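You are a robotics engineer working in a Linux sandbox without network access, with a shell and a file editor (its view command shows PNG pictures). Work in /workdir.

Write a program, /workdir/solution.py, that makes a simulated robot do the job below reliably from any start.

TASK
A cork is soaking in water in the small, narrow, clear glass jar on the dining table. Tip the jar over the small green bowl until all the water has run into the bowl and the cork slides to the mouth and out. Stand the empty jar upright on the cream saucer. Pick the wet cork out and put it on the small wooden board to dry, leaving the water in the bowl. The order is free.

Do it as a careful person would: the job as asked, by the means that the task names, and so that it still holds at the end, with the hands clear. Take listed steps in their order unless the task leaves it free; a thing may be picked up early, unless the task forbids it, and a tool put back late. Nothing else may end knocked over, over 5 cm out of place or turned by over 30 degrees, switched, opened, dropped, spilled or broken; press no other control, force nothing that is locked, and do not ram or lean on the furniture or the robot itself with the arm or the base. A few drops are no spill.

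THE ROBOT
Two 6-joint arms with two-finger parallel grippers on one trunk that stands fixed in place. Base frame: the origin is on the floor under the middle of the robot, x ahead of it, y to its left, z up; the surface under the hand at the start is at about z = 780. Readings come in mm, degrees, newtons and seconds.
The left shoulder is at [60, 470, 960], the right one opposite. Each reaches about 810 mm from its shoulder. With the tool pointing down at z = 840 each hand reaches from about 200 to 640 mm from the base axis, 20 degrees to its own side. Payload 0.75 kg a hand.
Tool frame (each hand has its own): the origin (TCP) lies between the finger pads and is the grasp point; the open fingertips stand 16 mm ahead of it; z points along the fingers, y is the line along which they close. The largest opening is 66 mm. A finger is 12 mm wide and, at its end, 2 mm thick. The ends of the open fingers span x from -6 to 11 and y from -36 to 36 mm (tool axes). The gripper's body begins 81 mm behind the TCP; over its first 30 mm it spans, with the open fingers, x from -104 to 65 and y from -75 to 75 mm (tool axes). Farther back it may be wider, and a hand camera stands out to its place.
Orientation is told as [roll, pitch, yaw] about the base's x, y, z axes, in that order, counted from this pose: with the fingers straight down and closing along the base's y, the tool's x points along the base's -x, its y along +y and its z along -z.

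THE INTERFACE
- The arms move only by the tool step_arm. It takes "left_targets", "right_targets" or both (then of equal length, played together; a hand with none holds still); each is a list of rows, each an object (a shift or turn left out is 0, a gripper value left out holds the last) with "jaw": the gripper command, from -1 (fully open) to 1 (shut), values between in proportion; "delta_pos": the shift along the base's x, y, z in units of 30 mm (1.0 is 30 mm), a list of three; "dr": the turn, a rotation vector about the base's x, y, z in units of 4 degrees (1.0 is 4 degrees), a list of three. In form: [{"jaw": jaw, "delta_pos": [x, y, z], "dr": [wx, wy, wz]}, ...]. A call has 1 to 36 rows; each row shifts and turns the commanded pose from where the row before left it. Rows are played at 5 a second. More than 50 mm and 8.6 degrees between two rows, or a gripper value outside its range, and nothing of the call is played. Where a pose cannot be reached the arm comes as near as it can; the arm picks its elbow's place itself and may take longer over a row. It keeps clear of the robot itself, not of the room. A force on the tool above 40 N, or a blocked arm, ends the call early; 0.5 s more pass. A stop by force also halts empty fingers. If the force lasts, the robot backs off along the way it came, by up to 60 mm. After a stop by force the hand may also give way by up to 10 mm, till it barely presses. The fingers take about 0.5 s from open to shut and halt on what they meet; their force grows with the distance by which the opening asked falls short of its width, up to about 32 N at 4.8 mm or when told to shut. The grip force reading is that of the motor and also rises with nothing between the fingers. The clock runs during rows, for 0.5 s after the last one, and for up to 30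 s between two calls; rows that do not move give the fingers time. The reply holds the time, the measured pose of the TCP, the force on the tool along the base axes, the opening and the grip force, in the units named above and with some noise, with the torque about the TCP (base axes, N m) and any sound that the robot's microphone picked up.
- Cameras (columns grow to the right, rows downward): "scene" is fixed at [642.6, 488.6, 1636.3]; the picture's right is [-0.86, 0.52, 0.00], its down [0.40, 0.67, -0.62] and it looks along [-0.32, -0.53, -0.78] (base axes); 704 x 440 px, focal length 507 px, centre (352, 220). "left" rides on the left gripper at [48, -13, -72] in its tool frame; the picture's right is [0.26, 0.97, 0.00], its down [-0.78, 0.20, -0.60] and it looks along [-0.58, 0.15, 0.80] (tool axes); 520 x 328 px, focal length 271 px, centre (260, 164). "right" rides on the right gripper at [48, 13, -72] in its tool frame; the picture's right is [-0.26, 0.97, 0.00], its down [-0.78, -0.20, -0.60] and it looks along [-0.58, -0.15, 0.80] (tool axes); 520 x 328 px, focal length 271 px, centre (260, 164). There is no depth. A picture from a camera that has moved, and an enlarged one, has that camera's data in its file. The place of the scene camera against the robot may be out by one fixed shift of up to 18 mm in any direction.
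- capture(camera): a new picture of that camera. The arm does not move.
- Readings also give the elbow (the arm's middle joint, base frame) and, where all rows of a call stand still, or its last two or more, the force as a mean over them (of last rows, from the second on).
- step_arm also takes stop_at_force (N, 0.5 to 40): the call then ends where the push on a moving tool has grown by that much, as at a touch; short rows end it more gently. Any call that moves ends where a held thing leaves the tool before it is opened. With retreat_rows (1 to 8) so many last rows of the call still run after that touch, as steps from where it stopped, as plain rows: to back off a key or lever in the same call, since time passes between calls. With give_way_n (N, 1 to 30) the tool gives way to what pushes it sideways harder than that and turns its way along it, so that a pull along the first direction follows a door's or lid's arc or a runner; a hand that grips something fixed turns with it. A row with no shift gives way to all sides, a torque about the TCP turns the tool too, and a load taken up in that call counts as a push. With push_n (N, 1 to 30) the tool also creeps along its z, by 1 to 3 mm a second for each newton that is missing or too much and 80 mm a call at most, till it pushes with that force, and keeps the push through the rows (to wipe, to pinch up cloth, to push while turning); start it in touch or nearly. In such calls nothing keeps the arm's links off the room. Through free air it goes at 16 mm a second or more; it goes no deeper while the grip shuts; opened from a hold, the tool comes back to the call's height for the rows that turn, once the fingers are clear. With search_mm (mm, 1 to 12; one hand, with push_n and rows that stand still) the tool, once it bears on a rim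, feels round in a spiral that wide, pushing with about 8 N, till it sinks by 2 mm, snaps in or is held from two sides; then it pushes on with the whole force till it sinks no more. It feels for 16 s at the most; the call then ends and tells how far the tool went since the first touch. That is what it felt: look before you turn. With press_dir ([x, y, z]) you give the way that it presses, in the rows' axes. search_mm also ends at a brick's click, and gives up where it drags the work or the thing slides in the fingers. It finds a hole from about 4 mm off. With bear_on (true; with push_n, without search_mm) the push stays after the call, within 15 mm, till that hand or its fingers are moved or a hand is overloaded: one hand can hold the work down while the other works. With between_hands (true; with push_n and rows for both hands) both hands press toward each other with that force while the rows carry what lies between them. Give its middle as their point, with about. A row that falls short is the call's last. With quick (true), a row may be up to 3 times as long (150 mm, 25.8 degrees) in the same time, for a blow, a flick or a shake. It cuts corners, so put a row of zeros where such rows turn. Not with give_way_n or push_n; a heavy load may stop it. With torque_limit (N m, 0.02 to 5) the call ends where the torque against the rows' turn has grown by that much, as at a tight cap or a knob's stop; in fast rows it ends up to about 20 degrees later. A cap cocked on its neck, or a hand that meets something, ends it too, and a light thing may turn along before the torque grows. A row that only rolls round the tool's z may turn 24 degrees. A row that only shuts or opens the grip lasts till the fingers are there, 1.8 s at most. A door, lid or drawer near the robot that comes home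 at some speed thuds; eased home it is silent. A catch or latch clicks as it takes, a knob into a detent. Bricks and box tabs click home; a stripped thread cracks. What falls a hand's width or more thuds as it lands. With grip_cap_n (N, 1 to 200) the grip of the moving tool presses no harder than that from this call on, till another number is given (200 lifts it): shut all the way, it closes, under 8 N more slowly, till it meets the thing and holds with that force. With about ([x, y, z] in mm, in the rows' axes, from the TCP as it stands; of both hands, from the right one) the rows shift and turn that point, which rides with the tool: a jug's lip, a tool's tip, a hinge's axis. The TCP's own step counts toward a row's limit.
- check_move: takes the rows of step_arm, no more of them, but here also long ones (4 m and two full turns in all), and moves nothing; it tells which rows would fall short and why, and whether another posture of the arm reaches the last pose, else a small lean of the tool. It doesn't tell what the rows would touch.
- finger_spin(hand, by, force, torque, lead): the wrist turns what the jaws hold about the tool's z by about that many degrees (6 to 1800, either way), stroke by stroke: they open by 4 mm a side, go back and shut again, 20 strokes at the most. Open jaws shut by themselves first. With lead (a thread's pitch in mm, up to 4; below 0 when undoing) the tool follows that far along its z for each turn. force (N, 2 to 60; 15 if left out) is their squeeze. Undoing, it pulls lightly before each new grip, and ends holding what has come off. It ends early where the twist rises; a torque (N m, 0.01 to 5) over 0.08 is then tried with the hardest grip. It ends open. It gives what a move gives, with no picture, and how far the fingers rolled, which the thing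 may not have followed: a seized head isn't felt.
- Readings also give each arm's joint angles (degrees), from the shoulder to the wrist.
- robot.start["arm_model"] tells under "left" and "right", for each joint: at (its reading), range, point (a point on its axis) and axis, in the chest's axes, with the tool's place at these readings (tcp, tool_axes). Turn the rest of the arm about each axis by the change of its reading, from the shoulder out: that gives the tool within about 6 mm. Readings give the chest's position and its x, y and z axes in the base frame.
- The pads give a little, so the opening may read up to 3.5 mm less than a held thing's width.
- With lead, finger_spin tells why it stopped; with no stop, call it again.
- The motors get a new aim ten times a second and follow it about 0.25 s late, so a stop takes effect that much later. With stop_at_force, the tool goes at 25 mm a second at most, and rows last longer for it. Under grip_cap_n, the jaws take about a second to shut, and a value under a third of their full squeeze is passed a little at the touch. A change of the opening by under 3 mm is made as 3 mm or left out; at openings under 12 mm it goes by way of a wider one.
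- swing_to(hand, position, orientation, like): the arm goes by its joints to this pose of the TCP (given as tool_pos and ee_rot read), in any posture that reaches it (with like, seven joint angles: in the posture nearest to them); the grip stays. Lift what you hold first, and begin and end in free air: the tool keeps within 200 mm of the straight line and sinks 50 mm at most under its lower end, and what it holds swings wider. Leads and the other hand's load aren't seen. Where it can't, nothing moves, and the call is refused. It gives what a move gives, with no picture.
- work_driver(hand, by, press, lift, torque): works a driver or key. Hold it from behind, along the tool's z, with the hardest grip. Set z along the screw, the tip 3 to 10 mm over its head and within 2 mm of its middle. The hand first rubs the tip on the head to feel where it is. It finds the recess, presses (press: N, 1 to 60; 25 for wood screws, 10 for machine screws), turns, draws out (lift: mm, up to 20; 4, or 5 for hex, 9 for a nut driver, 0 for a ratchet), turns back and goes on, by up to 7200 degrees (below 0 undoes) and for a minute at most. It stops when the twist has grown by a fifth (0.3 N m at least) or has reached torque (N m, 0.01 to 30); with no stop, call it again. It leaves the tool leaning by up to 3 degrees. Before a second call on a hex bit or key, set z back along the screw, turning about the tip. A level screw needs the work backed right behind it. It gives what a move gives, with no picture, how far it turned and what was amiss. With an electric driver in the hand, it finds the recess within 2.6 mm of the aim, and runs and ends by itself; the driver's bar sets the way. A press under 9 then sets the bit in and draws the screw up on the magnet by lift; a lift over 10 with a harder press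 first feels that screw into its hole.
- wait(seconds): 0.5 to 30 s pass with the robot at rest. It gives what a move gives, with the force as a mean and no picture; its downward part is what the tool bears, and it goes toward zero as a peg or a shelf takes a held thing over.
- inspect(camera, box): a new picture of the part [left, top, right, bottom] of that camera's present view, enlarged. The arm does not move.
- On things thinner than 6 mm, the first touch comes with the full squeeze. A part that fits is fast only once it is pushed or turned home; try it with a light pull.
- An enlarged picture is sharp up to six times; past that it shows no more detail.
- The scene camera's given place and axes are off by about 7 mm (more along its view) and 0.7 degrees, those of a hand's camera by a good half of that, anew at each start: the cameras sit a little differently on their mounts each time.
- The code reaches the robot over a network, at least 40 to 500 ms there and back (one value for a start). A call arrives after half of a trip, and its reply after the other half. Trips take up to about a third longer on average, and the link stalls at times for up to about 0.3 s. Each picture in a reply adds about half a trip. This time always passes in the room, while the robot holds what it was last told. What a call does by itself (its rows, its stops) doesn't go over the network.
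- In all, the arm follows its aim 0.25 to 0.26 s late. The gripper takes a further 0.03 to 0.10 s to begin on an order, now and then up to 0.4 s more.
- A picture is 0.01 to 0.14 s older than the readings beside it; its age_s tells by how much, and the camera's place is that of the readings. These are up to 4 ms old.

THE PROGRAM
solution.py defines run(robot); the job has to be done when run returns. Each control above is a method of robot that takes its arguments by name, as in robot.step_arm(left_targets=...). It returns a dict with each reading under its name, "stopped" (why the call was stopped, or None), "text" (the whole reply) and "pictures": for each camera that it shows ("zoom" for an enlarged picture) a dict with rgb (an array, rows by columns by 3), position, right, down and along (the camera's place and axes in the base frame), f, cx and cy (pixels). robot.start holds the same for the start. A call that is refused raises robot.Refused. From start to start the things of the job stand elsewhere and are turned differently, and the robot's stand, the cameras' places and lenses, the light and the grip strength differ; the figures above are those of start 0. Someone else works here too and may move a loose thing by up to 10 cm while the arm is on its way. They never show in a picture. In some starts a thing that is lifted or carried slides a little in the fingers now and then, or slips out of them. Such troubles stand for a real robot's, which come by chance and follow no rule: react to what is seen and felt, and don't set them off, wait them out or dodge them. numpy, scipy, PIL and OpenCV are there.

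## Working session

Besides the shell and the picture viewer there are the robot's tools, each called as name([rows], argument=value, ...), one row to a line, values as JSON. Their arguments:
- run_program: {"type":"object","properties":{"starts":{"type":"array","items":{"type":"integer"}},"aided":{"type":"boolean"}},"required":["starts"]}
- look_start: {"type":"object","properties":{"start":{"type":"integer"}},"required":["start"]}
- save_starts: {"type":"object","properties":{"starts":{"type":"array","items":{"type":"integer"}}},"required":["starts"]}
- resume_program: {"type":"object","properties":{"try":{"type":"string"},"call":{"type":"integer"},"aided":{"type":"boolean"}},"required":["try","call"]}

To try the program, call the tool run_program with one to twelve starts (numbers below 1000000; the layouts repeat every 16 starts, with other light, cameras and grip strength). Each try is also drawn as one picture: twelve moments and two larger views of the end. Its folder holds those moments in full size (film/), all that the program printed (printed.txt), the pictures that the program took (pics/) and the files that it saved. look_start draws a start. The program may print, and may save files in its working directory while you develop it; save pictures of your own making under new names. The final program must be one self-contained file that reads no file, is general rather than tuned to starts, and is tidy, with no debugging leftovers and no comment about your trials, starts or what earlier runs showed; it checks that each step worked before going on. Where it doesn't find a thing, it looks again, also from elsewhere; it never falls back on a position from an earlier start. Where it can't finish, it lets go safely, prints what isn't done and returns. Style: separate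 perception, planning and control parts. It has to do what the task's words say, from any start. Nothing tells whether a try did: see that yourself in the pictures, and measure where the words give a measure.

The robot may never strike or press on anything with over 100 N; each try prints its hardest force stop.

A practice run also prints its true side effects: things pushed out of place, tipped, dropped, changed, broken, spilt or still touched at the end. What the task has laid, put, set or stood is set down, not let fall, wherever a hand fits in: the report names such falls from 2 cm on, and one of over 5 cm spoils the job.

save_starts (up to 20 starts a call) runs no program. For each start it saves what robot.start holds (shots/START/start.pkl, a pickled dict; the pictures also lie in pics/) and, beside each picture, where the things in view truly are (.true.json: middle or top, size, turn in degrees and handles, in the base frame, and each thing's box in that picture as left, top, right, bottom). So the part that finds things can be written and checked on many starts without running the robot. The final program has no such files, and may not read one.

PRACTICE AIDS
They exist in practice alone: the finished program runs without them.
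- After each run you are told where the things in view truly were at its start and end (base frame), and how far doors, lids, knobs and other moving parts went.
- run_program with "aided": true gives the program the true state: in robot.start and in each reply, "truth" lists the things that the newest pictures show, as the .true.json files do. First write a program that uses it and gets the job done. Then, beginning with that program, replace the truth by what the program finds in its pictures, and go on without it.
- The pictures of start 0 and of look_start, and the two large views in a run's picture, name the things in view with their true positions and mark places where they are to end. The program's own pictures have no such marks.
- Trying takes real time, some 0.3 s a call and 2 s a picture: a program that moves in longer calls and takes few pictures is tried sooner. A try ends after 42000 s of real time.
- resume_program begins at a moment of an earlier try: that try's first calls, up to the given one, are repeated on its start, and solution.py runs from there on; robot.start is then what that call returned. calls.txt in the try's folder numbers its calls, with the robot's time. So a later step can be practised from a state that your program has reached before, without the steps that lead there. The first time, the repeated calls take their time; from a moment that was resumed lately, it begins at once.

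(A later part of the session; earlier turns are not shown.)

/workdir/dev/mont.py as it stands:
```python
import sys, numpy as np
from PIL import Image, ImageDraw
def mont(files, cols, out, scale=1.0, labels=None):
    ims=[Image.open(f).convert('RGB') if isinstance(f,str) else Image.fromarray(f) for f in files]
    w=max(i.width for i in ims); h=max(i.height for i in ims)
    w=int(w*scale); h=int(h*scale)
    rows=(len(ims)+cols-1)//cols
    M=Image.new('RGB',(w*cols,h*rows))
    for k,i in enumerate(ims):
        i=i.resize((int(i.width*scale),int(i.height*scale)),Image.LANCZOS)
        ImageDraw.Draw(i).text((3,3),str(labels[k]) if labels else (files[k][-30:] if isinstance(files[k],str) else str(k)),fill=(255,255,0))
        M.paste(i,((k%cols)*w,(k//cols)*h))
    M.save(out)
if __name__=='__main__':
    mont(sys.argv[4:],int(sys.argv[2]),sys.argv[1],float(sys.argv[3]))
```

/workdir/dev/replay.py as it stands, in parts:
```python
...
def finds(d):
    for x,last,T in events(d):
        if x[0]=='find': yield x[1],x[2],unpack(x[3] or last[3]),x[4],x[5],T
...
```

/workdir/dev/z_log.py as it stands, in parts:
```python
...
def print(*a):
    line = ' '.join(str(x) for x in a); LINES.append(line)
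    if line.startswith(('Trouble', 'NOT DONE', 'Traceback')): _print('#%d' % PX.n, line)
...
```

```bash
cd /workdir; cat src/c_plan.py src/d_control.py
```

```text
# ======================================================================== planning

class Kinematics:
    """One six-joint arm in closed form. The bend is the sign of the wrist's pitch."""
    LEVEL = tool_axes(0, 0)

    def __init__(self, start, side):
        model = start["arm_model"][side]
        point = np.array(model["point"])
        upper_arm, outward = point[3] - point[1], level(heading_of(model["tcp"] - point[1]))
        self.shoulder = point[1] + start["chest position"]
        self.upper = np.linalg.norm(upper_arm)
        self.fore = np.linalg.norm(point[5] - point[3])
        self.hand = np.linalg.norm(model["tcp"] - point[5])
        self.crank = np.degrees(np.arctan2(upper_arm @ outward, upper_arm[2])) - model["at"][1]
        self.mirror = -np.sign(model["axis"][0][2])
        self.signs = np.array([-self.mirror, 1, 1, -self.mirror, 1, -self.mirror])
        self.limits = np.delete(model["range"], 2, axis=0)

    def bearing(self, place):
        return heading_of(place - self.shoulder)

    def wrist(self, position, axes):
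        return position - self.hand * axes[:, 2] - self.shoulder

    def spare_reach(self, position, axes):
        return self.upper + self.fore - np.linalg.norm(self.wrist(position, axes))

    def joints(self, position, axes, bend):
        """The joint angles for a pose, or for the nearest one when it is too far."""
        wrist = self.wrist(position, axes)
        span = np.linalg.norm(wrist)
        yaw, chord = heading_of(wrist), np.degrees(np.arccos(wrist[2] / span))
        at_shoulder, at_wrist = (np.degrees(np.arccos(np.clip((a * a + span ** 2 - b * b) / (2 * a * span), -1, 1)))
                                 for a, b in ((self.upper, self.fore), (self.fore, self.upper)))
        rest = turn("ZY", [yaw, chord + at_wrist - 90]).T @ axes @ self.LEVEL.T
        wrist_angles = np.degrees([np.arctan2(bend * rest[1, 0], -bend * rest[2, 0]),
                                   bend * np.arccos(np.clip(rest[0, 0], -1, 1)),
                                   np.arctan2(bend * rest[0, 1], bend * rest[0, 2])])
        arm_angles = [yaw, chord - at_shoulder - self.crank, at_shoulder + at_wrist + self.crank]
        return np.r_[arm_angles, wrist_angles] * self.signs

    def pose(self, joints):
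        q = joints * self.signs
        upper, fore = turn("ZY", [q[0], q[1] + self.crank - 90]), turn("ZY", [q[0], q[1] + q[2] - 90])
        axes = fore @ turn("XYX", q[3:]) @ self.LEVEL
        return self.shoulder + self.upper * upper[:, 0] + self.fore * fore[:, 0] + self.hand * axes[:, 2], axes

    def slack(self, position, axes, bend):
        """How far a pose is from joint limits, a straight wrist and a stretched elbow; below 0 is out of reach."""
        joints = self.joints(position, axes, bend)
        return min((joints - self.limits[:, 0]).min(), (self.limits[:, 1] - joints).min(),
                   abs(joints[4]) - 5, (self.spare_reach(position, axes) - 3) / 3)

    def paced(self, postures, slowness=1):
        """Postures for the rows after the first. A nearly straight elbow reads its friction as force: go slowly."""
        rows = []
        for before, after in zip(postures, postures[1:]):
            elbow_step = max(1.5, (min(before[2], after[2]) - self.crank) / 10)
            count = slowness * (1 + int(max(abs(after[2] - before[2]) / elbow_step, abs(after - before).max() / 12)))
            rows.extend(np.linspace(before, after, count + 1)[1:])
        return rows


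JAR_BEND, CORK_BEND = -1, 1
JAR_DIP, JAR_GRIP_HEIGHT = 35.0, 65.0
SWERVES = (20, 25, 30, 15, 35, 12, 40, 50)
STAND_OFF, STAND_OFF_HEIGHT = 132.0, 55.0
FINGERTIP = 16.0
CORK_OPENING, CORK_GRIP_HEIGHT = 40.0, FINGERTIP + 5.5
EASY_SPARE_REACH, EASY_SLACK, CLEARANCE = 32.0, 9.0, 18.0

GRIPPER_BODY = np.vstack([lattice([-25, 25], np.linspace(-75, 75, 7), [-81, -111]),
                          lattice([-95, -60], [-24, 0, 24], [-81]), lattice([-104], [-24, 0, 24], [-102, -111]),
                          lattice([45, 65], [-30, 0, 30], [-66, -81, -111])])
JAR_IN_HAND = tool_axes(0, JAR_DIP, 180)


def held_jar(radius=JAR_RADIUS, low=0.0, high=JAR_HEIGHT):
    """Points on the gripped jar, in tool axes."""
    return (rings([(radius, z) for z in np.linspace(low, high, 5)], 16) - JAR_GRIP_HEIGHT * UP) @ JAR_IN_HAND


def hand_points(opening):
    """Points on the fingers' backs and the gripper's body, in tool axes."""
    fingers = [lattice(np.interp(z, [-57, FINGERTIP], [24, 6]) * np.array([-1, 1]),
                       (opening / 2 + np.interp(z, [-57, FINGERTIP], [29, 2])) * np.array([-1, 1]), [z])
               for z in np.linspace(FINGERTIP, -57, 6)]
    return np.vstack(fingers + [GRIPPER_BODY])


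def headroom(points, things):
    """The least height of the points over the table and the things with their berths."""
    ground = np.full(len(points), TABLE_Z)
    for thing in things:
        outside = apart(points, thing.place) - thing.radius - thing.shape.berth
        ground = np.maximum(ground, np.interp(outside, [0, 25], [max(thing.place[2], TABLE_Z) + thing.height, TABLE_Z]))
    return (points[:, 2] - ground).min()


def drawn_in(kin, position, axes, most):
    """The position, brought nearer to the shoulder till the elbow is well bent."""
    back = np.clip(EASY_SPARE_REACH - kin.spare_reach(position, axes), 0, most)
    return position - back * level(heading_of(kin.wrist(position, axes)))


def straight(start, end, speed):
    """Poses, one for each row, that ease along a straight line. The speed is in mm for a row."""
    shift, twist = end[0] - start[0], turn_between(start[1], end[1])
    count = int(np.ceil(max(np.linalg.norm(shift), 5 * np.linalg.norm(twist), 1.0) / speed))
    shares = np.sin(np.arange(1, count + 1) / count * np.pi / 2) ** 2
    return [(start[0] + part * shift, turn_by(part * twist) @ start[1]) for part in shares]


def route(kin, start, end, points, things, speed):
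    """A straight way if the points (tool axes) keep clear of the things on it, else one up, across and down."""
    line = straight(start, end, 8.0)
    lack = max(CLEARANCE - headroom(points @ axes.T + position, things) for position, axes in line)
    raised = [(drawn_in(kin, position + lack * UP, axes, 10.0), axes) for position, axes in (start, end)]
    stops = [start, *raised, end] if lack > 3 else [start, end]
    return [pose for first, second in zip(stops, stops[1:]) for pose in straight(first, second, speed)]


def jar_axes(kin, place, swerve, dip=JAR_DIP, roll=0.0):
    """The side grip, camera uppermost. The swerve from the shoulder's bearing keeps the wrist bent."""
    return tool_axes(kin.bearing(place) + swerve, dip, 180 + roll)


def upright_jar_pose(kin, foot, height, things):
    """The hand's pose that much over its grip on a jar standing at the foot."""
    position = foot + JAR_GRIP_HEIGHT * UP

    def merit(swerve):
        axes = jar_axes(kin, foot, swerve)
        slack = min(kin.slack(position + lift * UP, axes, JAR_BEND) for lift in (0, 100))
        return min(slack, headroom(hand_points(FULL_OPENING) @ axes.T + position, things) - 5, EASY_SLACK)

    axes = jar_axes(kin, foot, max(SWERVES, key=merit))
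    return drawn_in(kin, position + height * UP, axes, max(0.0, height - 60)), axes


def pour_pose(kin, scene, swerve, roll, last_dip):
    """The lowest safe pose at that roll. The jar starts beside the bowl; its lip moves to the middle as it tips."""
    bowl, dip = scene[BOWL], np.interp(roll, [60, 175], [JAR_DIP, last_dip])
    axes = jar_axes(kin, bowl.place, swerve, dip, roll)
    jar_up = axes @ JAR_IN_HAND[2]
    tilt = np.arccos(min(1.0, jar_up[2]))
    flow = level(heading_of(jar_axes(kin, bowl.place, swerve, dip, max(roll, 60)) @ JAR_IN_HAND[2]))
    lip = (JAR_HEIGHT - JAR_GRIP_HEIGHT) * jar_up + JAR_RADIUS * (flow * np.cos(tilt) - UP * np.sin(tilt))
    beside = bowl.place - STAND_OFF * level(heading_of(axes[:, 2]) - 50)
    over = drawn_in(kin, bowl.place - 4 * flow - lip + 90 * UP, axes, 12.0)
    position = at_height(beside + (over - beside) * ramp(np.degrees(tilt), 10, 68),
                         TABLE_Z + JAR_GRIP_HEIGHT + STAND_OFF_HEIGHT)
    points = np.vstack([hand_points(2 * JAR_RADIUS), held_jar()]) @ axes.T + position
    return position + max(0.0, CLEARANCE + 4 - headroom(points, scene)) * UP, axes


def pour_path(kin, scene, last_dip):
    """Poses, one for each row, that turn the jar mouth down: slowly while the water runs."""
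    def merit(swerve):
        poses = [pour_pose(kin, scene, swerve, roll, last_dip) for roll in np.linspace(0, 175, 12)]
        slack = min(kin.slack(*pose, JAR_BEND) for pose in poses)
        return slack > 0, min(slack, EASY_SLACK) - max(position[2] for position, _ in poses) // 10

    swerve = max(SWERVES, key=merit)
    if not merit(swerve)[0]:
        raise Trouble("the bowl is out of reach for pouring")
    rolls = np.r_[np.arange(0, 70, 5), np.arange(70, 130, 3), np.linspace(130, 175, 10)]
    return [pour_pose(kin, scene, swerve, roll, last_dip) for roll in rolls]


def steep_axes(kin, place, heading):
    """Fingers down with the tool's x against the heading, tilted away from the shoulder as the reach needs."""
    for tilt in range(0, 45, 3):
        axes = turn_by(level(kin.bearing(place) - 90) * tilt) @ tool_axes(heading, 90)
        if min(kin.slack(place + lift * UP, axes, CORK_BEND) for lift in (0, 130)) > EASY_SLACK:
            break
    return axes


def overhead_pose(kin, place, height, axes=None, least_back=0.0):
    """A pose that much over the place, drawn back so that the fingers do not hide it."""
    axes = steep_axes(kin, place, kin.bearing(place)) if axes is None else axes
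    position = place + height * UP + level(heading_of(axes[:, 0])) * max(least_back, 0.4 * (height - 60))
    return drawn_in(kin, position, axes, max(0.0, height - 100)), axes


def cork_axes(kin, cork, heading):
    """The fingers close across a lying cork; of its two ends, the one nearer to the heading is taken."""
    if cork.radius > CORK_LENGTH / 2 - 3:
        heading += (cork.yaw - heading + 90) % 180 - 90
    return steep_axes(kin, cork.place, heading)


def cork_grip_point(cork, axes, bowl):
    """The fingertips stay just clear of the ground; in the bowl they shift inward as far as the inner one can spare."""
    point = cork.place + CORK_GRIP_HEIGHT * UP
    if cork.shape is not CORK_IN_BOWL:
        return point
    along, across = (level(heading_of(axes[:, k])) for k in (0, 1))
    inward, play = bowl.place - point, CORK_OPENING / 2 - CORK_RADIUS - 5
    return point + across * np.clip(inward @ across / 4, -play, play) + along * np.clip(inward @ along / 4, -4, 4)


# ======================================================================== control

JOINT_PLAY = np.array([0.07, 1.0, 0.36, 0.0, 0.0, 0.0])
TOUCH = 5.5


class Arm:
    """One arm with its gripper and camera.

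    Each joint is aimed past its goal: by its play in the way it is going, to overcome friction,
    and by a trim that is learned from where the last free move ended.
    """

    def __init__(self, robot, side):
        self.robot, self.side = robot, side
        self.kin = Kinematics(robot.start, side)
        self.read(robot.start)
        self.aim = self.goal = self.pose
        self.way, self.trim = np.zeros(6), np.zeros(6)
        self.jaw = -1.0
        self.held_width = self.load = self.taken_at = self.last_held_at = None
        self.camera = HandCamera(robot.start["pictures"][side], self.position, self.axes, self.opening)

    @property
    def pose(self):
        return self.position, self.axes

    @property
    def joints(self):
        return self.kin.joints(*self.pose, self.bend)

    @property
    def holding(self):
        return self.held_width is not None

    def read(self, reply):
        self.position = np.array(reply[f"{self.side}_tool_pos"], float)
        self.axes = turn("xyz", reply[f"{self.side}_ee_rot"]) @ FINGERS_DOWN
        self.opening = reply[f"{self.side}_gripper_width"]
        self.push = reply[f"{self.side}_wrist_force"][2]
        self.bend = 1 if reply[f"{self.side}_joint angles"][5] >= 0 else -1

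    def view(self):
        return self.camera.view(self.robot.capture(camera=self.side)["pictures"][self.side], self.opening)

    # ---------------------------------------------------------------- moving

    def rows_along(self, postures):
        rows, passed = [], self.joints
        for joints in postures:
            moving = np.abs(joints - passed) > 0.1
            self.way = np.where(moving, np.sign(joints - passed), self.way)
            passed = np.where(moving, joints, passed)
            aim = self.kin.pose(joints + self.trim + self.way * JOINT_PLAY)
            shift, twist = aim[0] - self.aim[0], turn_between(self.aim[1], aim[1])
            count = 1 + int(max(np.linalg.norm(shift) / 49, np.linalg.norm(twist) / 8.5))
            rows += [{"jaw": self.jaw, "delta_pos": list(shift / count / 30), "dr": list(twist / count / 4)}] * count
            self.aim = aim
        return rows + [{"jaw": self.jaw}]

    def play(self, rows, **options):
        """Tells whether all the rows were played."""
        for first in range(0, len(rows), 36):
            reply = self.robot.step_arm(**{f"{self.side}_targets": rows[first:first + 36]}, **options)
            self.read(reply)
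            if reply["stopped"]:
                self.aim = self.pose
                self.read(self.robot.step_arm(**{f"{self.side}_targets": [{"jaw": self.jaw}] * 5}))
            if self.holding:
                self.last_held_at = self.position
                if self.opening < self.held_width - 6:
                    self.held_width = None
                    raise Trouble(f"the {self.side} hand lost its hold")
            if reply["stopped"]:
                return False
        return True

    def follow(self, poses, in_free_air=True):
        """Tells whether the arm got through. In free air a stop is put down to friction, and it goes on slowly."""
        if min(self.kin.slack(*pose, self.bend) for pose in poses) < -1:
            raise Trouble(f"the {self.side} arm cannot reach that far")
        postures = [self.kin.joints(*pose, self.bend) for pose in poses]
        self.goal = poses[-1]
        for slowness in (1, 2, 3) if in_free_air else (1,):
            if self.play(self.rows_along(self.kin.paced([self.joints] + postures, slowness))):
                self.trim += np.clip(postures[-1] - self.joints, -2, 2) * in_free_air
                return True
            postures = postures[np.linalg.norm(np.array(postures) - self.joints, axis=1).argmin():]
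        if in_free_air:
            raise Trouble(f"the {self.side} arm is blocked")
        return False

    def move(self, position, axes, speed=28.0):
        self.follow(straight(self.pose, (position, axes), speed))

    def rise(self, z):
        if self.position[2] < z - 8:
            self.move(drawn_in(self.kin, at_height(self.position, z), self.axes, 10.0), self.axes, 16.0)

    def travel(self, position, axes, bend, things):
        """Go to a pose clear of the things, by way of the joints if the wrist has to bend the other way."""
        if bend != self.bend:
            self.rise(TABLE_Z + 240)
            self.swing(at_height(position, max(position[2], TABLE_Z + 240)), axes, bend)
        self.rise(position[2] - 50)
        if np.linalg.norm(position - self.position) + angle_between(self.axes, axes) > 12:
            points = np.vstack([hand_points(self.opening)] + [self.load] * self.holding)
            self.follow(route(self.kin, self.pose, (position, axes), points, things, 16.0 if self.holding else 28.0))

    def swing(self, position, axes, bend):
        joints, before = self.kin.joints(position, axes, bend), self.joints
        angles = Rotation.from_matrix(axes @ FINGERS_DOWN).as_euler("xyz", degrees=True)
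        try:
            reply = self.robot.swing_to(hand=self.side, position=list(position), orientation=list(angles),
                                        like=list(np.insert(joints, 2, 0.0)))
        except self.robot.Refused as refusal:
            raise Trouble(f"the {self.side} arm cannot swing there ({refusal})") from refusal
        self.read(reply)
        if reply["stopped"] or self.bend != bend:
            self.aim = self.pose
            raise Trouble(f"the {self.side} arm did not finish its swing")
        self.aim = self.goal = position, axes
        self.way = np.sign(joints - before)
        self.trim = joints - self.joints - self.way * JOINT_PLAY

    def descend(self, position, axes):
        """Line up over the goal, then go straight down."""
        for _ in range(3):
            if apart(position, self.position) < 2.5 and angle_between(self.axes, axes) < 3:
                break
            self.move(at_height(position, max(position[2], self.position[2] - 3)), axes)
        if not self.follow(straight(self.pose, (position, axes), 9.0), in_free_air=False):
            raise Trouble(f"the {self.side} hand met something on its way down")

    def touch_down(self, lowest_z):
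        """Sink in short steps till the hand lags and pushes back, then ease off. Tells whether it touched.

        The arm gives by about 1 mm for each newton, so the two signs can be added.
        """
        position, axes = self.goal
        lags, pushes = [min(self.position[2] - position[2], 3.0)], [self.push]
        while position[2] > lowest_z + 0.5:
            above, position = position, at_height(position, max(position[2] - 4, lowest_z))
            through = self.follow([((above + position) / 2, axes), (position, axes)], in_free_air=False)
            lag = self.position[2] - position[2]
            if not through or lag - min(lags) + self.push - np.median(pushes) > TOUCH:
                self.follow([(at_height(position, self.position[2]), axes)], in_free_air=False)
                return True
            lags.append(lag)
            pushes.append(self.push)
        return False

    # ---------------------------------------------------------------- the gripper

    def open(self, opening=FULL_OPENING):
        self.held_width, jaw = None, 1 - 2 * opening / FULL_OPENING
        if jaw != self.jaw:
            self.jaw = jaw
            self.play([{"jaw": jaw}] * 3)

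    def grip(self, thing, width, force):
        """Shut the fingers on a thing of that width."""
        self.jaw = 1.0
        self.play([{"jaw": self.jaw}] * 3, grip_cap_n=force)
        if not width - 8 < self.opening < width + 4:
            raise Trouble(f"the {self.side} hand missed its grip")
        self.held_width, self.taken_at = self.opening, self.pose
        self.load = (thing.points() - self.position) @ self.axes

    def let_go(self, opening):
        """Open if shut, and draw the fingers out backward and up."""
        if self.jaw == 1.0:
            self.open(opening)
        if self.position[2] < TABLE_Z + 120:
            self.move(self.position - 45 * self.axes[:, 2] + 15 * UP, self.axes, 12.0)
        self.rise(TABLE_Z + 170)

    def set_down(self, position, axes, opening):
        """Lower what is held till it rests, which should be near that pose, and let go."""
        self.descend(position + 18 * UP, axes)
        if not self.touch_down(position[2] - 25):
            raise Trouble(f"nothing was felt under the {self.side} hand")
        self.let_go(opening)
```

```bash
cd /workdir; cat src/e_job.py; cat dev/build.sh dev/z_log.py
```

```text
# ======================================================================== the job

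LOOKOUT_HEIGHT = 200.0
LAST_DIPS = (6.0, -5.0, -12.0)


class Hand:
    """What both hands' steps share. Each step looks before it acts, checks the outcome and can be begun again."""
    bend = opening = rest_height = None

    def __init__(self, robot, side, scene):
        self.robot, self.arm, self.scene = robot, Arm(robot, side), scene

    def pose_over(self, place, height):
        raise NotImplementedError

    def go(self, position, axes):
        self.arm.travel(position, axes, self.bend, self.scene)

    def lookouts(self, shape, near, height):
        """Places and heights to look from: over the place, where the scene camera points to, then all around."""
        yield near, height
        if height < LOOKOUT_HEIGHT - 30:
            yield near, LOOKOUT_HEIGHT
        if shape in self.scene.things:
            seen = self.scene.survey(self.robot.capture(camera="scene")["pictures"]["scene"], shape)
            if seen.sure:
                yield seen.place, LOOKOUT_HEIGHT
        for radius in (90, 220):
            for heading in range(0, 360, 60):
                place = near + radius * level(heading)
                if place[0] > TABLE_EDGE_X:
                    yield place, LOOKOUT_HEIGHT

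    def seek(self, shape, near, first_height):
        for place, height in self.lookouts(shape, near, first_height):
            pose = self.pose_over(place, height)
            if self.arm.kin.slack(*pose, self.bend) > 0:
                self.go(*pose)
                seen = find(self.arm.view(), shape, place, MOVED_AT_MOST, self.scene.has_room)
                if seen.sure:
                    return seen
        raise Trouble(f"the {shape.name} was not found")

    def approach(self, shape, near, heights):
        """Come down over a thing, looking at each height, and start over if it has moved."""
        for _ in range(4):
            seen = self.seek(shape, at_height(near, TABLE_Z), heights[0])
            for height in heights[1:]:
                self.arm.move(*self.pose_over(seen.place, height))
                closer = find(self.arm.view(), shape, seen.place, MOVED_AT_MOST)
                if not closer.sure or apart(closer.place, seen.place) > 25:
                    near = closer.place if closer.sure else seen.place
                    break
                seen = closer
            else:
                return seen
        raise Trouble(f"the {shape.name} could not be kept in sight")

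    def visit(self, shape, heights):
        """Approach the bowl, the saucer or the board, and note where it is."""
        self.scene.note(self.approach(shape, self.scene[shape].place, heights))
        return self.scene[shape]

    def clear(self):
        """Put back whatever the hand still holds, and take the hand out of the way."""
        arm = self.arm
        if arm.holding:
            position, axes = arm.taken_at
            self.go(position + 90 * UP, axes)
            arm.set_down(position, axes, self.opening)
        arm.let_go(self.opening)
        rest = at_height(arm.kin.shoulder + 440 * level(-12 * arm.kin.mirror), TABLE_Z)
        self.go(*self.pose_over(rest, self.rest_height))


class JarHand(Hand):
    bend, opening, rest_height = JAR_BEND, FULL_OPENING, 200.0

    def __init__(self, robot, side, scene):
        super().__init__(robot, side, scene)
        self.pours = 0

    def pose_over(self, place, height):
        return upright_jar_pose(self.arm.kin, place, height, self.scene)

    def hold_jar(self):
        arm = self.arm
        if not arm.holding:
            arm.let_go(self.opening)
            near = arm.last_held_at
            if near is None:
                near = (self.visit(BOWL, (150,)).place + self.scene[SAUCER].place) / 2
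            on_saucer = apart(near, self.scene[SAUCER].place) < SAUCER_RADIUS
            jar = self.approach(JAR_ON_SAUCER if on_saucer else JAR, near, (180, 105, 60))
            arm.descend(*self.pose_over(jar.place, 0))
            arm.grip(jar, 2 * JAR_RADIUS, 30)
        arm.rise(arm.taken_at[0][2] + 30)

    def face_bowl(self, last_dip):
        """Bring the jar beside the bowl, see that the bowl is where it was, and give the path for the pour."""
        for _ in range(4):
            before = self.scene[BOWL].place
            self.go(*pour_path(self.arm.kin, self.scene, last_dip)[0])
            bowl = find(self.arm.view(), BOWL, before, MOVED_AT_MOST)
            if not bowl.sure:
                self.visit(BOWL, (120,))
            else:
                self.scene.note(bowl)
            if apart(self.scene[BOWL].place, before) < 20:
                return pour_path(self.arm.kin, self.scene, last_dip)
        raise Trouble("the bowl could not be kept in sight")

    def cork_in_jar(self):
        """Look through the jar with the saucer behind it."""
        self.visit(SAUCER, (50,))
        view = self.arm.view()
        return share(view, cork_field, held_jar(JAR_RADIUS - 5, 5, 40) @ self.arm.axes.T + view.pivot) > 0.18

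    def empty_jar(self):
        self.hold_jar()
        while not self.pours or self.cork_in_jar():
            if self.pours == len(LAST_DIPS):
                raise Trouble("the cork does not leave the jar")
            path = self.face_bowl(LAST_DIPS[self.pours])
            self.go(*path[0])
            self.arm.follow(path + path[-1:] * 9)
            self.pours += 1
            self.arm.follow([(position + 6 * UP, axes) for position, axes in path[:14:-2] + path[14::-1]])

    def stand_jar(self):
        self.hold_jar()
        floor = self.visit(SAUCER, (50, 45)).place + SAUCER_FLOOR * UP
        self.arm.set_down(*self.pose_over(floor, 0), self.opening)
        jar = find(self.arm.view(), JAR_ON_SAUCER, floor, 40)
        if not jar.sure or apart(jar.place, floor) > 25:
            raise Trouble("the jar is not seen standing in the middle of the saucer")
        self.scene.note(jar)


class CorkHand(Hand):
    bend, opening, rest_height = CORK_BEND, CORK_OPENING, 260.0

    def __init__(self, robot, side, scene):
        super().__init__(robot, side, scene)
        self.grip_height = None

    def pose_over(self, place, height):
        """A held cork keeps the orientation in which it lay, and is carried low: look from farther back."""
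        if self.arm.holding:
            return overhead_pose(self.arm.kin, place, height, self.arm.taken_at[1], 70.0)
        return overhead_pose(self.arm.kin, place, height)

    def cork_in_bowl(self):
        """Glare on the water may hide the cork, so a second look is taken from another side."""
        arm = self.arm
        floor = at_height(self.visit(BOWL, (190, 125)).place, TABLE_Z + BOWL_FLOOR)
        cork = find(arm.view(), CORK_IN_BOWL, floor, 50)
        if not cork.sure:
            axes = steep_axes(arm.kin, floor, arm.kin.bearing(floor) - 60)
            arm.move(*overhead_pose(arm.kin, floor, 120, axes))
            cork = find(arm.view(), CORK_IN_BOWL, floor, 50)
        return cork

    def cork_on_board(self):
        board = self.visit(BOARD, (190,))
        top = at_height(board.place, TABLE_Z + BOARD_HEIGHT)
        return find(self.arm.view().limited_to(board), CORK_ON_BOARD, top, 70)

    def locate_cork(self):
        """In the bowl, else on the board, else on the cloth around where it was lost."""
        on_board, in_bowl = self.cork_on_board(), self.cork_in_bowl()
        if in_bowl.sure or on_board.sure:
            return in_bowl if in_bowl.sure else on_board
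        near = self.scene[BOWL].place if self.arm.last_held_at is None else self.arm.last_held_at
        return self.seek(CORK_ON_CLOTH, at_height(near, TABLE_Z), LOOKOUT_HEIGHT)

    def take(self, cork):
        arm = self.arm
        axes = cork_axes(arm.kin, cork, arm.kin.bearing(cork.place))
        for height in (80, 33):
            arm.move(*overhead_pose(arm.kin, cork.place, cork.height + height, axes))
            shape = cork.shape if height > 50 else replace(cork.shape, bodies=(cork.body,))
            closer = find(arm.view(), shape, cork.place, 40)
            if not closer.sure or apart(closer.place, cork.place) > 25:
                raise Trouble("the cork could not be kept in sight")
            cork = replace(closer, shape=cork.shape)
            axes = cork_axes(arm.kin, cork, heading_of(-axes[:, 0]))
            arm.open(self.opening)
        point = cork_grip_point(cork, axes, self.scene[BOWL])
        arm.descend(point + 16 * UP, axes)
        if arm.touch_down(point[2]):
            arm.open(2 * CORK_RADIUS + 6)
            arm.touch_down(point[2])
        arm.grip(cork, 2 * CORK_RADIUS, 15)
        self.grip_height = arm.position[2] - cork.place[2]

    def dry_cork(self):
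        arm = self.arm
        if not arm.holding:
            arm.let_go(self.opening)
            arm.open()
            self.take(self.locate_cork())
        arm.rise(TABLE_Z + 105)
        top = at_height(self.visit(BOARD, (100,)).place, TABLE_Z + BOARD_HEIGHT)
        arm.set_down(top + self.grip_height * UP, arm.taken_at[1], self.opening)
        arm.open()
        if not self.cork_on_board().sure:
            raise Trouble("the cork is not seen on the board")


def attempt(step, tries):
    """Tells whether the step worked in that many tries."""
    for _ in range(tries):
        try:
            step()
            return True
        except Trouble as trouble:
            print(f"Trouble: {trouble}.")
    return False


def run(robot):
    scene = Scene(robot.start["pictures"]["scene"])
    left, right = JarHand(robot, "left", scene), CorkHand(robot, "right", scene)
    attempt(right.clear, 2)
    done = {"pour the water and the cork into the bowl": attempt(left.empty_jar, 7),
            "stand the jar on the saucer": attempt(left.stand_jar, 5),
            "clear the left hand": attempt(left.clear, 2),
            "put the cork on the board": left.pours > 0 and attempt(right.dry_cork, 7),
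            "clear the right hand": attempt(right.clear, 2)}
    for step, worked in done.items():
        print(f"{'Done' if worked else 'NOT DONE'}: {step}.")
#!/bin/bash
cd /workdir; cat src/*.py > solution.py; [ "$1" = dev ] && cat dev/z_log.py >> solution.py; python -m py_compile solution.py && rm -rf __pycache__; wc -l solution.py


# ---------------- development logging
import pickle, time, traceback
np.set_printoptions(suppress=True, linewidth=220, precision=1)
LOG = []
_print = print
LINES = []
def print(*a):
    line = ' '.join(str(x) for x in a); LINES.append(line)
    if line.startswith(('Trouble', 'NOT DONE', 'Traceback')): _print('#%d' % PX.n, line)
_run, _find, _follow, _share, _view = run, find, Arm.follow, share, Arm.view
class Proxy:
    def __init__(s, robot): s.r = robot; s.start = robot.start; s.Refused = robot.Refused; s.n = 0; s.clock = 0
    def __getattr__(s, name):
        def call(**kw):
            r = getattr(s.r, name)(**kw); s.n += 1; s.clock = r.get('clock', s.clock)
            LOG.append(('call', s.n, name, kw, {k: v for k, v in r.items() if k != 'pictures'}))
            extra = [l for l in r['text'].split('\n') if l and 'clock' in r and not l.startswith(('left_', 'right_', 'chest', 'clock', 'truth')) and 'allow a turn' not in l and 'stops so far' not in l]
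            if extra or r['stopped']: print('   TEXT', r['stopped'], extra)
            if 'truth' in r:
                for t in r['truth']:
                    if 'foot_top_z' in t:
                        now = (np.array(t['centre']), t.get('tilt')); old = TRUE.get(t['name'])
                        if old is None or np.linalg.norm(now[0] - old[0]) > 1.9 or abs(now[1] - old[1]) > 2:
                            if t['name'] in ('glass jar', 'cork', 'bowl', 'saucer', 'wooden board') or old: print('      true', t['name'], now[0], 'tilt', now[1], 'yaw', t['yaw'])
                            TRUE[t['name']] = now
            if name == 'step_arm' and len({tuple(x) for x in kw.get('left_targets', kw.get('right_targets'))}) == 1:
                side = 'left' if 'left_targets' in kw else 'right'; print('#%d jaw' % s.n, r[side + '_gripper_width'], r[side + '_grip_force'], r[side + '_tool_pos'])
            return r
        return call
TRUE = {}
def find(view, shape, near, radius, *a, **k):
    t = time.process_time(); s = _find(view, shape, near, radius, *a, **k); full = shape if any(v is shape for v in globals().values()) else [v for v in globals().values() if isinstance(v, Shape) and v.field is shape.field and v.name == shape.name and v.least_score == shape.least_score and any(b is s.body for b in v.bodies)][-1]; bi = [i for i, b in enumerate(full.bodies) if b is s.body][0]
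    print('#%d   find %s %.2f' % (PX.n, shape.name, s.score), 'b%d' % bi, s.place, 'yaw %.0f' % s.yaw, 'lean', np.array(s.lean), 'moved', s.place - near, '%.2fs' % (time.process_time() - t))
    LOG.append(('find', PX.n, [n for n, v in globals().items() if v is full][0], pack(view) if view.pivot is None else None, (near, radius, a, k), (s.place, s.yaw, s.score, s.lean, bi)))
    return s
def pack(view): return dict(view.__dict__, rgb=view.rgb.astype(np.float16), free=np.packbits(view.free))
def share(view, field, points):
    x = _share(view, field, points); print('#%d   share %s %.3f' % (PX.n, field.__name__, x))
    LOG.append(('share', PX.n, field.__name__, points, x)); return x
def follow(s, poses, in_free_air=True):
    q0 = s.kin.joints(*s.pose, s.bend); trim = s.trim.copy(); way = s.way.copy()
    try: return _follow(s, poses, in_free_air)
    finally:
        q = s.kin.joints(*s.pose, s.bend); qd = s.kin.joints(*poses[-1], s.bend); r = [x for x in LOG if x[0] == 'call'][-1][4]
        LOG.append(('move', PX.n, s.side, q0, qd, q, s.kin.joints(*s.aim, s.bend), way, s.way.copy(), trim, in_free_air))
        print('#%d %s t=%.1f n=%d' % (PX.n, s.side[0], PX.clock, len(poses)), poses[-1][0], 'err', s.position - poses[-1][0], 'dq', q - qd, 'way', ''.join('-0+'[int(w) + 1] for w in s.way), 'F', r.get(s.side + '_wrist_force'), 'w', s.opening)
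def view(s):
    old = s.camera.shift; v = _view(s)
    if np.linalg.norm(s.camera.shift - old) > .5: print('      mount', s.side, s.camera.shift)
    LOG.append(('view', PX.n, s.side, pack(v), s.pose, s.opening, s.holding))
    return v
Arm.follow, Arm.view = follow, view
def run(robot):
    global PX
    PX = Proxy(robot); LOG.append(('start', robot.start))
    for t in robot.start.get('truth', []):
        if t['name'] in ('glass jar', 'cork', 'bowl', 'saucer', 'wooden board'): TRUE[t['name']] = (np.array(t['centre']), t['tilt']); print('      true', t['name'], t['centre'])
    try: _run(PX)
    except Exception: print(traceback.format_exc())
    finally: pickle.dump(LOG, open('log.pkl', 'wb')); open('log.txt', 'w').write('\n'.join(LINES) + '\n')
```

```bash
cd /workdir/dev; ls; cat t_cork.py; cat t_one.py; cat common.py; cat replay.py; ls ../runs | tr '\n' ' '
```

```text
an1.py
an_cork.py
an_f2.py
an_f3.py
an_f4.py
an_fric.py
an_td.py
an_touch.py
base.py
big13.pkl
build.sh
camerr.py
col.py
common.py
corks.pkl
evalf.py
ex1.py
ex2.py
exp_grip.py
fing.py
flat.py
gt.py
inhand.py
inhand_pics.py
kin.py
m0.png
m1.png
m2.png
map.pkl
mapembed.py
mkexp.py
mkmap.py
mkmap2.py
mock.py
mont.py
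reg0.py
reg1.py
replay.py
solution_005.py
src_004
src_005b
t_bb.py
t_cf.py
t_cf2.py
t_cf3.py
t_cloth.py
t_core.py
t_cork.py
t_fine.py
t_held.py
t_held2.py
t_injar.py
t_js.py
t_mount.py
t_obs.py
t_one.py
t_pl.py
t_plan.py
t_plan2.py
t_plan3.py
t_sc2.py
t_sc3.py
t_scene.py
t_start.py
t_wb.py
z_log.py
from replay import *
ims=[];lab=[]; redo=sys.argv[1].endswith('+'); want=sys.argv[1].strip('+').split(',')
for d in sys.argv[2:]:
    out=[]
    for n,name,v,(near,radius,a,k),(place,yaw,score,lean,*rest),T in finds(d):
        if name not in want: continue
        s=sight(name,place,yaw,score,lean,*rest)
        if redo: s=find(v,s.shape,near,radius)
        bi=[i for i,b in enumerate(s.shape.bodies) if b is s.body][0]
        out.append('#%d %.2f>%.2f b%d y%3.0f d%.0f'%(n,score,s.score,bi,s.yaw%360,apart(s.place,place)))
        v.rgb=(np.clip(v.rgb,0,255)/255)**.7*255
        im=draw(v,[s],2); c=(v.project(s.place+12*UP)*2).astype(int); h=int(max(60,80*v.scale(s.place))); im=np.pad(im,((400,400),(400,400),(0,0)))
        ims.append(cv2.resize(im[c[1]+400-h:c[1]+400+h,c[0]+400-h:c[0]+400+h],(200,200),interpolation=cv2.INTER_AREA)); lab.append(f'{d[:3]}_{d[9:]} #{n} b{bi} {s.score:.2f} t{T["cork"]["tilt"]}')
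    print(d,'tilt',T['cork']['tilt'],' | '.join(out))
show(ims,lab,9)
from replay import *
ims=[];lab=[]
for a in sys.argv[1:]:
    d,nn=a.split('#')
    for n,name,v,(near,radius,aa,k),(place,yaw,score,lean,*rest),T in finds(d):
        if n==int(nn) and name.startswith('CORK'):
            s=find(v,getattr(M,name),near,radius); print(a,s.score,s.place,s.yaw,T['cork'],T['bowl']['centre'],v.position)
            ims+=[draw(v,[s],2),cv2.resize(np.repeat((np.clip(cork_field(v,near),0,1)*255).astype(np.uint8)[...,None],3,2),None,fx=2,fy=2)]; lab+=[a,a]
show(ims,lab,2)
import sys,pickle,json,time,glob,os; sys.path.insert(0,'/workdir/dev')
import gt
from mont import mont
import types
S=types.ModuleType('S'); sys.modules['S']=S
exec(compile(''.join(open(f).read() for f in sorted(glob.glob('/workdir/src/*.py'))),'S.py','exec'),S.__dict__)
from S import *
np.set_printoptions(suppress=True,linewidth=220,precision=1)
NAMES={'jar':'glass jar','bowl':'bowl','saucer':'saucer','board':'wooden board','cork':'cork'}
def hand_view(pic,start,side,opening=66,shift=None):
    v0=View.of(start['pictures'][side]); A0=gt.rot_of(start[side+'_ee_rot']); v=View.of(pic)
    M=v.axes.T@v0.axes; axes=M@A0; v.pivot=v.position+M@(start[side+'_tool_pos']-v0.position); sc=None
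    if shift is None: shift,sc=mount_shift(v,axes,opening)
    v.position=v.position+axes@shift; v.free=without_fingers(v,axes,opening)
    return v,axes,shift,sc
def draw(v,sights,k=1):
    im=np.clip(v.rgb,0,255).astype(np.uint8); im[~v.free]=im[~v.free]//2+np.array([0,0,60],np.uint8)
    if k!=1: im=cv2.resize(im,None,fx=k,fy=k,interpolation=cv2.INTER_CUBIC)
    for s in sights:
        l=v.leaned(s.lean); u=(l.project(outline(l,s.points(),40)[0])+.5)*k-.5
        for p in u: cv2.circle(im,tuple(np.clip(p*8,-1e5,1e5).astype(int)),6,(255,0,255) if s.score>=s.shape.least_score else (0,255,255),-1,cv2.LINE_AA,3)
        cv2.putText(im,'%s %.2f'%(s.shape.name,s.score),tuple(np.clip(u.min(0),10,1500).astype(int)),0,.4,(255,255,255))
    return im
"""replay logged finds with the present perception code: replay.py filter[+] run..."""
from common import *
import S as M
def unpack(v):
    v=dict(v); h,w=v['rgb'].shape[:2]; v['rgb']=v['rgb'].astype(np.float32); v['free']=np.unpackbits(v['free'])[:h*w].reshape(h,w)>0; return View(**v)
def events(d):
    LOG=pickle.load(open(f'/workdir/runs/{d}/log.pkl','rb')); T={t['name']:t for t in LOG[0][1].get('truth',[])}; last=None
    for x in LOG:
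        if x[0]=='call':
            for t in x[4].get('truth',[]): T[t['name']]=t
        if x[0]=='view': last=x
        yield x,last,dict(T)
def finds(d):
    for x,last,T in events(d):
        if x[0]=='find': yield x[1],x[2],unpack(x[3] or last[3]),x[4],x[5],T
def sight(name,place,yaw,score,lean,body=0):
    sh=getattr(M,name); return Sighting(sh,sh.bodies[min(body,len(sh.bodies)-1)],place,yaw,score,lean)
def show(ims,lab,cols=4,out='m0.png'):
    mont(ims,cols,'/workdir/dev/'+out,min(1800/cols/ims[0].shape[1],1500/ims[0].shape[0]/((len(ims)+cols-1)//cols)),lab)
if __name__=='__main__':
    ims=[];lab=[]; redo=sys.argv[1].endswith('+'); want=sys.argv[1].strip('+').split(',')
    for d in sys.argv[2:]:
        for n,name,v,(near,radius,a,k),(place,yaw,score,lean,*rest),T in finds(d):
            if name not in want or v.pivot is None: continue
            s=sight(name,place,yaw,score,lean,*rest)
            if redo: s=find(v,s.shape,near,radius); print(d,n,name,'%.2f -> %.2f'%(score,s.score),s.place-place,s.lean)
            ims.append(draw(v,[s])); lab.append(f'{d} #{n}')
    show(ims,lab)
002_start13 003_start0 004_start1 004_start13 004_start8 005_start16 005_start18 005_start19 005_start21 005_start23 005_start24 005_start25 005_start27 005_start28 005_start29 005_start30 005_start31 006_start19 007_start30 010_start17 010_start18 010_start19 010_start20 010_start22 010_start23 010_start24 010_start25 010_start26 010_start28 010_start29 010_start30 011_start200 011_start201 011_start202 011_start203 011_start204 011_start205 011_start206 011_start207 011_start208 011_start209 011_start210 011_start211 
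```

```bash
cd /workdir; grep -n "cork" runs/011_start201/log.txt | head -60; tail -40 runs/011_start201/log.txt
```

```text
4:      true cork [420.0, 120.0, 810.0]
22:      true cork [419. 121. 834.] tilt 37 yaw -105.0
25:      true cork [477.  92. 860.] tilt 38 yaw -111.0
29:      true cork [562. -24. 908.] tilt 108 yaw 56.0
32:      true cork [519.  -7. 806.] tilt 128 yaw -28.0
39:#21   share cork_field 0.026
71:#44   find cork 0.14 b2 [ 434.  -173.4  801. ] yaw -2 lean [-0.  0.] moved [17.4 54.9  0. ] 0.80s
76:#49   find cork 0.57 b2 [517.6  -3.2 786. ] yaw 95 lean [-0.  0.] moved [12.5 25.8  0. ] 0.90s
78:#51   find cork 0.59 b0 [517.4   4.6 786. ] yaw 94 lean [-0. -0.] moved [-0.2  7.8  0. ] 0.64s
81:#54   find cork 0.47 b0 [517.6  -1.6 786. ] yaw 91 lean [0. 0.] moved [ 0.2 -6.2  0. ] 0.29s
82:Trouble: the cork could not be kept in sight.
88:#60   find cork 0.13 b2 [ 430.1 -173.4  801. ] yaw -1 lean [ 0. -0.] moved [12.7 53.1 -0. ] 0.83s
93:#65   find cork 0.59 b0 [521.4   1.2 786. ] yaw 83 lean [-0.  0.] moved [16.2 30.2  0. ] 0.66s
95:#67   find cork 0.61 b2 [516.8  -1.1 786. ] yaw 100 lean [-0. -0.] moved [-4.6 -2.3  0. ] 0.47s
103:    "put the cork on the board": left.pours > 0 and attempt(right.dry_cork, 7),
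108:  File "solution.py", line 1072, in dry_cork
109:    self.take(self.locate_cork())
112:    closer = find(arm.view(), shape, cork.place, 40)
#51   find cork 0.59 b0 [517.4   4.6 786. ] yaw 94 lean [-0. -0.] moved [-0.2  7.8  0. ] 0.64s
#52 jaw 40.0 0.0 [521.5, -23.3, 902.3]
#53 r t=100.4 n=3 [517.4   4.6 841.3] err [-0.5 -0.8 -0.2] dq [-0.1 -0.2  0.3  0.5 -0.1 -0.6] way ++---+ F [-10.7, -13.2, 3.2] w 40.0
#54   find cork 0.47 b0 [517.6  -1.6 786. ] yaw 91 lean [0. 0.] moved [ 0.2 -6.2  0. ] 0.29s
Trouble: the cork could not be kept in sight.
#55 r t=102.7 n=5 [501.5 -12.5 895.1] err [ 0.6  1.8 -4.6] dq [ 0.1  0.6 -0.1 -0.2 -0.6  0.2] way +-+-++ F [18.0, 19.0, -2.8] w 40.0
#56 r t=104.4 n=4 [502.1 -10.7 951. ] err [0.3 0.6 0.3] dq [-0.   0.2 -0.5  0.1  0.3 -0. ] way +---++ F [-1.3, -0.8, -8.3] w 40.0
#57 jaw 65.9 0.0 [503.7, -10.9, 952.1]
#58 r t=109.8 n=12 [ 373.6 -257.5  971. ] err [ 2.6 -4.   7.4] dq [-0.2 -1.7  0.8 -1.  -1.2  0.6] way --++++ F [12.9, 9.5, -0.3] w 65.9
#59   find board 0.81 b0 [ 417.4 -226.5  783.6] yaw 91 lean [-0.   0.6] moved [0.8 1.8 2.6] 0.24s
#60   find cork 0.13 b2 [ 430.1 -173.4  801. ] yaw -1 lean [ 0. -0.] moved [12.7 53.1 -0. ] 0.83s
#61 r t=114.2 n=8 [468.1 -65.6 971. ] err [-2.7  0.6 -8.6] dq [ 0.2  0.4  0.7  0.3 -0.4  0.3] way ++-+-- F [-14.2, -15.3, -2.1] w 65.9
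#62   find bowl 0.64 b0 [506.5 -27.7 781. ] yaw 120 lean [0. 0.] moved [ 1.5  1.3 -0. ] 0.09s
#63 r t=115.9 n=3 [488. -46. 906.] err [-1.4 -0.1 -1.2] dq [ 0.   0.   0.1  0.3  0.2 -0.3] way -+---- F [-15.9, -15.7, 0.1] w 65.9
#64   find bowl 0.58 b0 [505.2 -29.  782.8] yaw 129 lean [-0.  0.] moved [-1.3 -1.3  1.8] 0.14s
#65   find cork 0.59 b0 [521.4   1.2 786. ] yaw 83 lean [-0.  0.] moved [16.2 30.2  0. ] 0.66s
#66 r t=119.5 n=7 [520.4 -15.7 888.3] err [-1.2 -0.2 -1.1] dq [-0.1  0.3 -0.7  0.8  1.1 -0.8] way -+-+-- F [-17.9, -15.3, 1.2] w 65.9
#67   find cork 0.61 b2 [516.8  -1.1 786. ] yaw 100 lean [-0. -0.] moved [-4.6 -2.3  0. ] 0.47s
#68 jaw 40.0 0.1 [520.9, -15.2, 887.9]
#69 r t=123.3 n=4 [517.7  -4.7 855.4] err [-0.6 -0.4  0.4] dq [ 0.1 -0.1  0.  -0.5  0.2  0.2] way +++--- F [3.3, 2.2, 4.9] w 40.0
Traceback (most recent call last):
  File "solution.py", line 1162, in run
    try: _run(PX)
         ~~~~^^^^
  File "solution.py", line 1099, in run
    "put the cork on the board": left.pours > 0 and attempt(right.dry_cork, 7),
                                                    ~~~~~~~^^^^^^^^^^^^^^^^^^^
  File "solution.py", line 1085, in attempt
    step()
    ~~~~^^
  File "solution.py", line 1072, in dry_cork
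    self.take(self.locate_cork())
    ~~~~~~~~~^^^^^^^^^^^^^^^^^^^^
  File "solution.py", line 1053, in take
    closer = find(arm.view(), shape, cork.place, 40)
  File "solution.py", line 1136, in find
    t = time.process_time(); s = _find(view, shape, near, radius, *a, **k); full = shape if any(v is shape for v in globals().values()) else [v for v in globals().values() if isinstance(v, Shape) and v.field is shape.field and v.name == shape.name][0]; bi = [i for i, b in enumerate(full.bodies) if b is s.body][0]
                                                                                                                                                                                                                                                                  ~~~~~~~~~~~~~~~~~~~~~~~~~~~~~~~~~~~~~~~~~~~~~~~~~~~~~^^^
IndexError: list index out of range
```

```bash
cd /workdir/dev; cat > t_prop.py <<'E'
from replay import *
for d in sorted(os.listdir('../runs')):
    if not os.path.exists(f'../runs/{d}/log.pkl') or d[:3]<'005': continue
    try:
        out=[]
        for n,name,v,(near,radius,a,k),(place,yaw,score,lean,*rest),T in finds(d):
            if name!='CORK_IN_BOWL': continue
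            c=T['cork']; b=T['bowl']
            out.append('#%d %.2f b%s'%(n,score,rest[0] if rest else '?'))
            if len(out)==1: info=(np.array(c['centre'])-[*b['centre'][:2],786],c['tilt'],c['yaw'],c.get('size'))
        if out: print(d,info,' | '.join(out))
    except Exception as e: print(d,repr(e))
E
python t_prop.py
```

```text
005_start16 (array([11., 11., 12.]), 90, -130.0, [23.0, 23.0, 40.0]) #41 0.80 b0 | #43 0.79 b0 | #46 0.82 b0
005_start18 (array([-14.,  -3.,  12.]), 90, -19.0, [23.0, 23.0, 40.0]) #44 0.66 b0 | #46 0.75 b0 | #49 0.66 b2
005_start19 (array([ -3., -12.,  11.]), 90, -45.0, [23.0, 23.0, 40.0]) #81 0.89 b0 | #83 0.86 b0 | #86 0.85 b0
005_start21 (array([ 5., 15., 19.]), 180, -72.0, [23.0, 23.0, 40.0]) #105 0.78 b2 | #107 0.82 b2 | #110 0.82 b2
005_start23 (array([-2.,  4., 12.]), 90, 4.0, [23.0, 23.0, 40.0]) #43 0.79 b0 | #45 0.70 b0 | #48 0.65 b0
005_start24 (array([13., -2., 11.]), 90, -5.0, [23.0, 23.0, 40.0]) #40 0.69 b0 | #42 0.92 b0 | #45 0.61 b0 | #215 0.00 b0
005_start25 (array([25., 10., 19.]), 124, 122.0, [23.0, 23.0, 40.0]) #40 0.65 b1 | #42 0.69 b1 | #45 0.45 b0 | #53 0.69 b0 | #55 0.73 b1 | #58 0.46 b1 | #66 0.64 b1 | #68 0.69 b1 | #71 0.45 b1 | #79 0.64 b0 | #81 0.75 b1 | #84 0.41 b1 | #92 0.56 b0 | #94 0.70 b1 | #97 0.41 b1 | #105 0.59 b1 | #107 0.72 b1 | #110 0.42 b1
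005_start27 (array([ 6., 14., 12.]), 90, -82.0, [23.0, 23.0, 40.0]) #47 0.84 b0 | #49 0.85 b0 | #52 0.83 b0
005_start28 (array([23., 10., 18.]), 118, -118.0, [23.0, 23.0, 40.0]) #47 0.73 b0 | #49 0.63 b0 | #52 0.51 b0
005_start29 (array([-12.,  -9.,  11.]), 90, -160.0, [23.0, 23.0, 40.0]) #41 0.77 b0 | #43 0.67 b0 | #46 0.72 b0
005_start31 (array([ 3.,  0., 11.]), 90, -147.0, [23.0, 23.0, 40.0]) #44 0.75 b0 | #46 0.72 b0 | #49 0.87 b0
010_start17 (array([ 0., 20., 11.]), 90, 90.0, [23.0, 23.0, 40.0]) #48 0.75 b0 | #50 0.79 b0 | #53 0.76 b0
010_start18 (array([ -3., -15.,  12.]), 90, 101.0, [23.0, 23.0, 40.0]) #49 0.85 b3 | #51 0.83 b1 | #54 0.64 b1
010_start19 (array([ 9., -4., 12.]), 90, 132.0, [23.0, 23.0, 40.0]) #78 0.86 b3 | #80 0.88 b3 | #83 0.86 b3
010_start20 (array([11., -5., 11.]), 90, 76.0, [23.0, 23.0, 40.0]) #52 0.82 b0 | #54 0.82 b3 | #57 0.83 b3
010_start22 (array([ -8., -16.,  19.]), 180, -65.0, [23.0, 23.0, 40.0]) #100 0.49 b1 | #132 0.49 b2
010_start23 (array([ 0., 10., 11.]), 91, -23.0, [23.0, 23.0, 40.0]) #51 0.89 b3 | #53 0.90 b3 | #56 0.84 b3
010_start24 (array([-17.,  -4.,  19.]), 180, 16.0, [23.0, 23.0, 40.0]) #141 0.85 b2 | #143 0.87 b2 | #146 0.76 b2
010_start25 (array([-6.,  3., 11.]), 90, -85.0, [23.0, 23.0, 40.0]) #51 0.84 b0 | #53 0.88 b3 | #56 0.88 b3
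010_start26 (array([  2., -18.,  12.]), 90, 96.0, [23.0, 23.0, 40.0]) #49 0.84 b3 | #51 0.79 b0 | #54 0.76 b0
010_start28 (array([-8.,  2., 10.]), 90, 97.0, [23.0, 23.0, 40.0]) #50 0.82 b3 | #52 0.93 b3 | #55 0.91 b3
010_start29 (array([-10.,   7.,  11.]), 90, -166.0, [23.0, 23.0, 40.0]) #48 0.78 b0 | #50 0.77 b3 | #53 0.74 b3
010_start30 (array([ 7., -9., 12.]), 90, 25.0, [23.0, 23.0, 40.0]) #50 0.65 b0 | #52 0.66 b3 | #55 0.60 b3
011_start200 (array([-5.,  3., 12.]), 91, 95.0, [23.0, 23.0, 40.0]) #48 0.92 b2 | #50 0.93 b2
011_start201 (array([15., 27., 20.]), 128, -28.0, [23.0, 23.0, 40.0]) #49 0.57 b2 | #51 0.59 b0 | #65 0.59 b0 | #67 0.61 b2
011_start202 (array([-7., 10., 12.]), 90, 54.0, [23.0, 23.0, 40.0]) #46 0.90 b2 | #48 0.90 b2
011_start203 (array([ 0., -5., 10.]), 90, -137.0, [23.0, 23.0, 40.0]) #46 0.95 b2 | #48 0.85 b0
011_start204 (array([ 1., 19., 11.]), 90, -92.0, [23.0, 23.0, 40.0]) #48 0.92 b0 | #50 0.90 b2
011_start205 (array([12.,  2., 12.]), 90, 57.0, [23.0, 23.0, 40.0]) #47 0.88 b2 | #49 0.89 b2
011_start206 (array([-16.,   3.,  19.]), 180, -14.0, [23.0, 23.0, 40.0]) #47 0.94 b1 | #49 0.91 b1
011_start207 (array([  1., -21.,  12.]), 90, 96.0, [23.0, 23.0, 40.0]) #46 0.90 b2 | #48 0.96 b0
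011_start208 (array([ 9.,  1., 11.]), 90, 48.0, [23.0, 23.0, 40.0]) #48 0.97 b0 | #50 0.97 b0 | #75 0.94 b0 | #77 0.96 b0
011_start209 (array([11.,  4., 12.]), 90, -76.0, [23.0, 23.0, 40.0]) #46 0.82 b2 | #48 0.93 b2
011_start210 (array([ 6.,  7., 11.]), 90, -151.0, [23.0, 23.0, 40.0]) #47 0.96 b2 | #49 0.96 b2
011_start211 (array([18., -4., 12.]), 90, 161.0, [23.0, 23.0, 40.0]) #50 0.84 b2 | #52 0.92 b0
```

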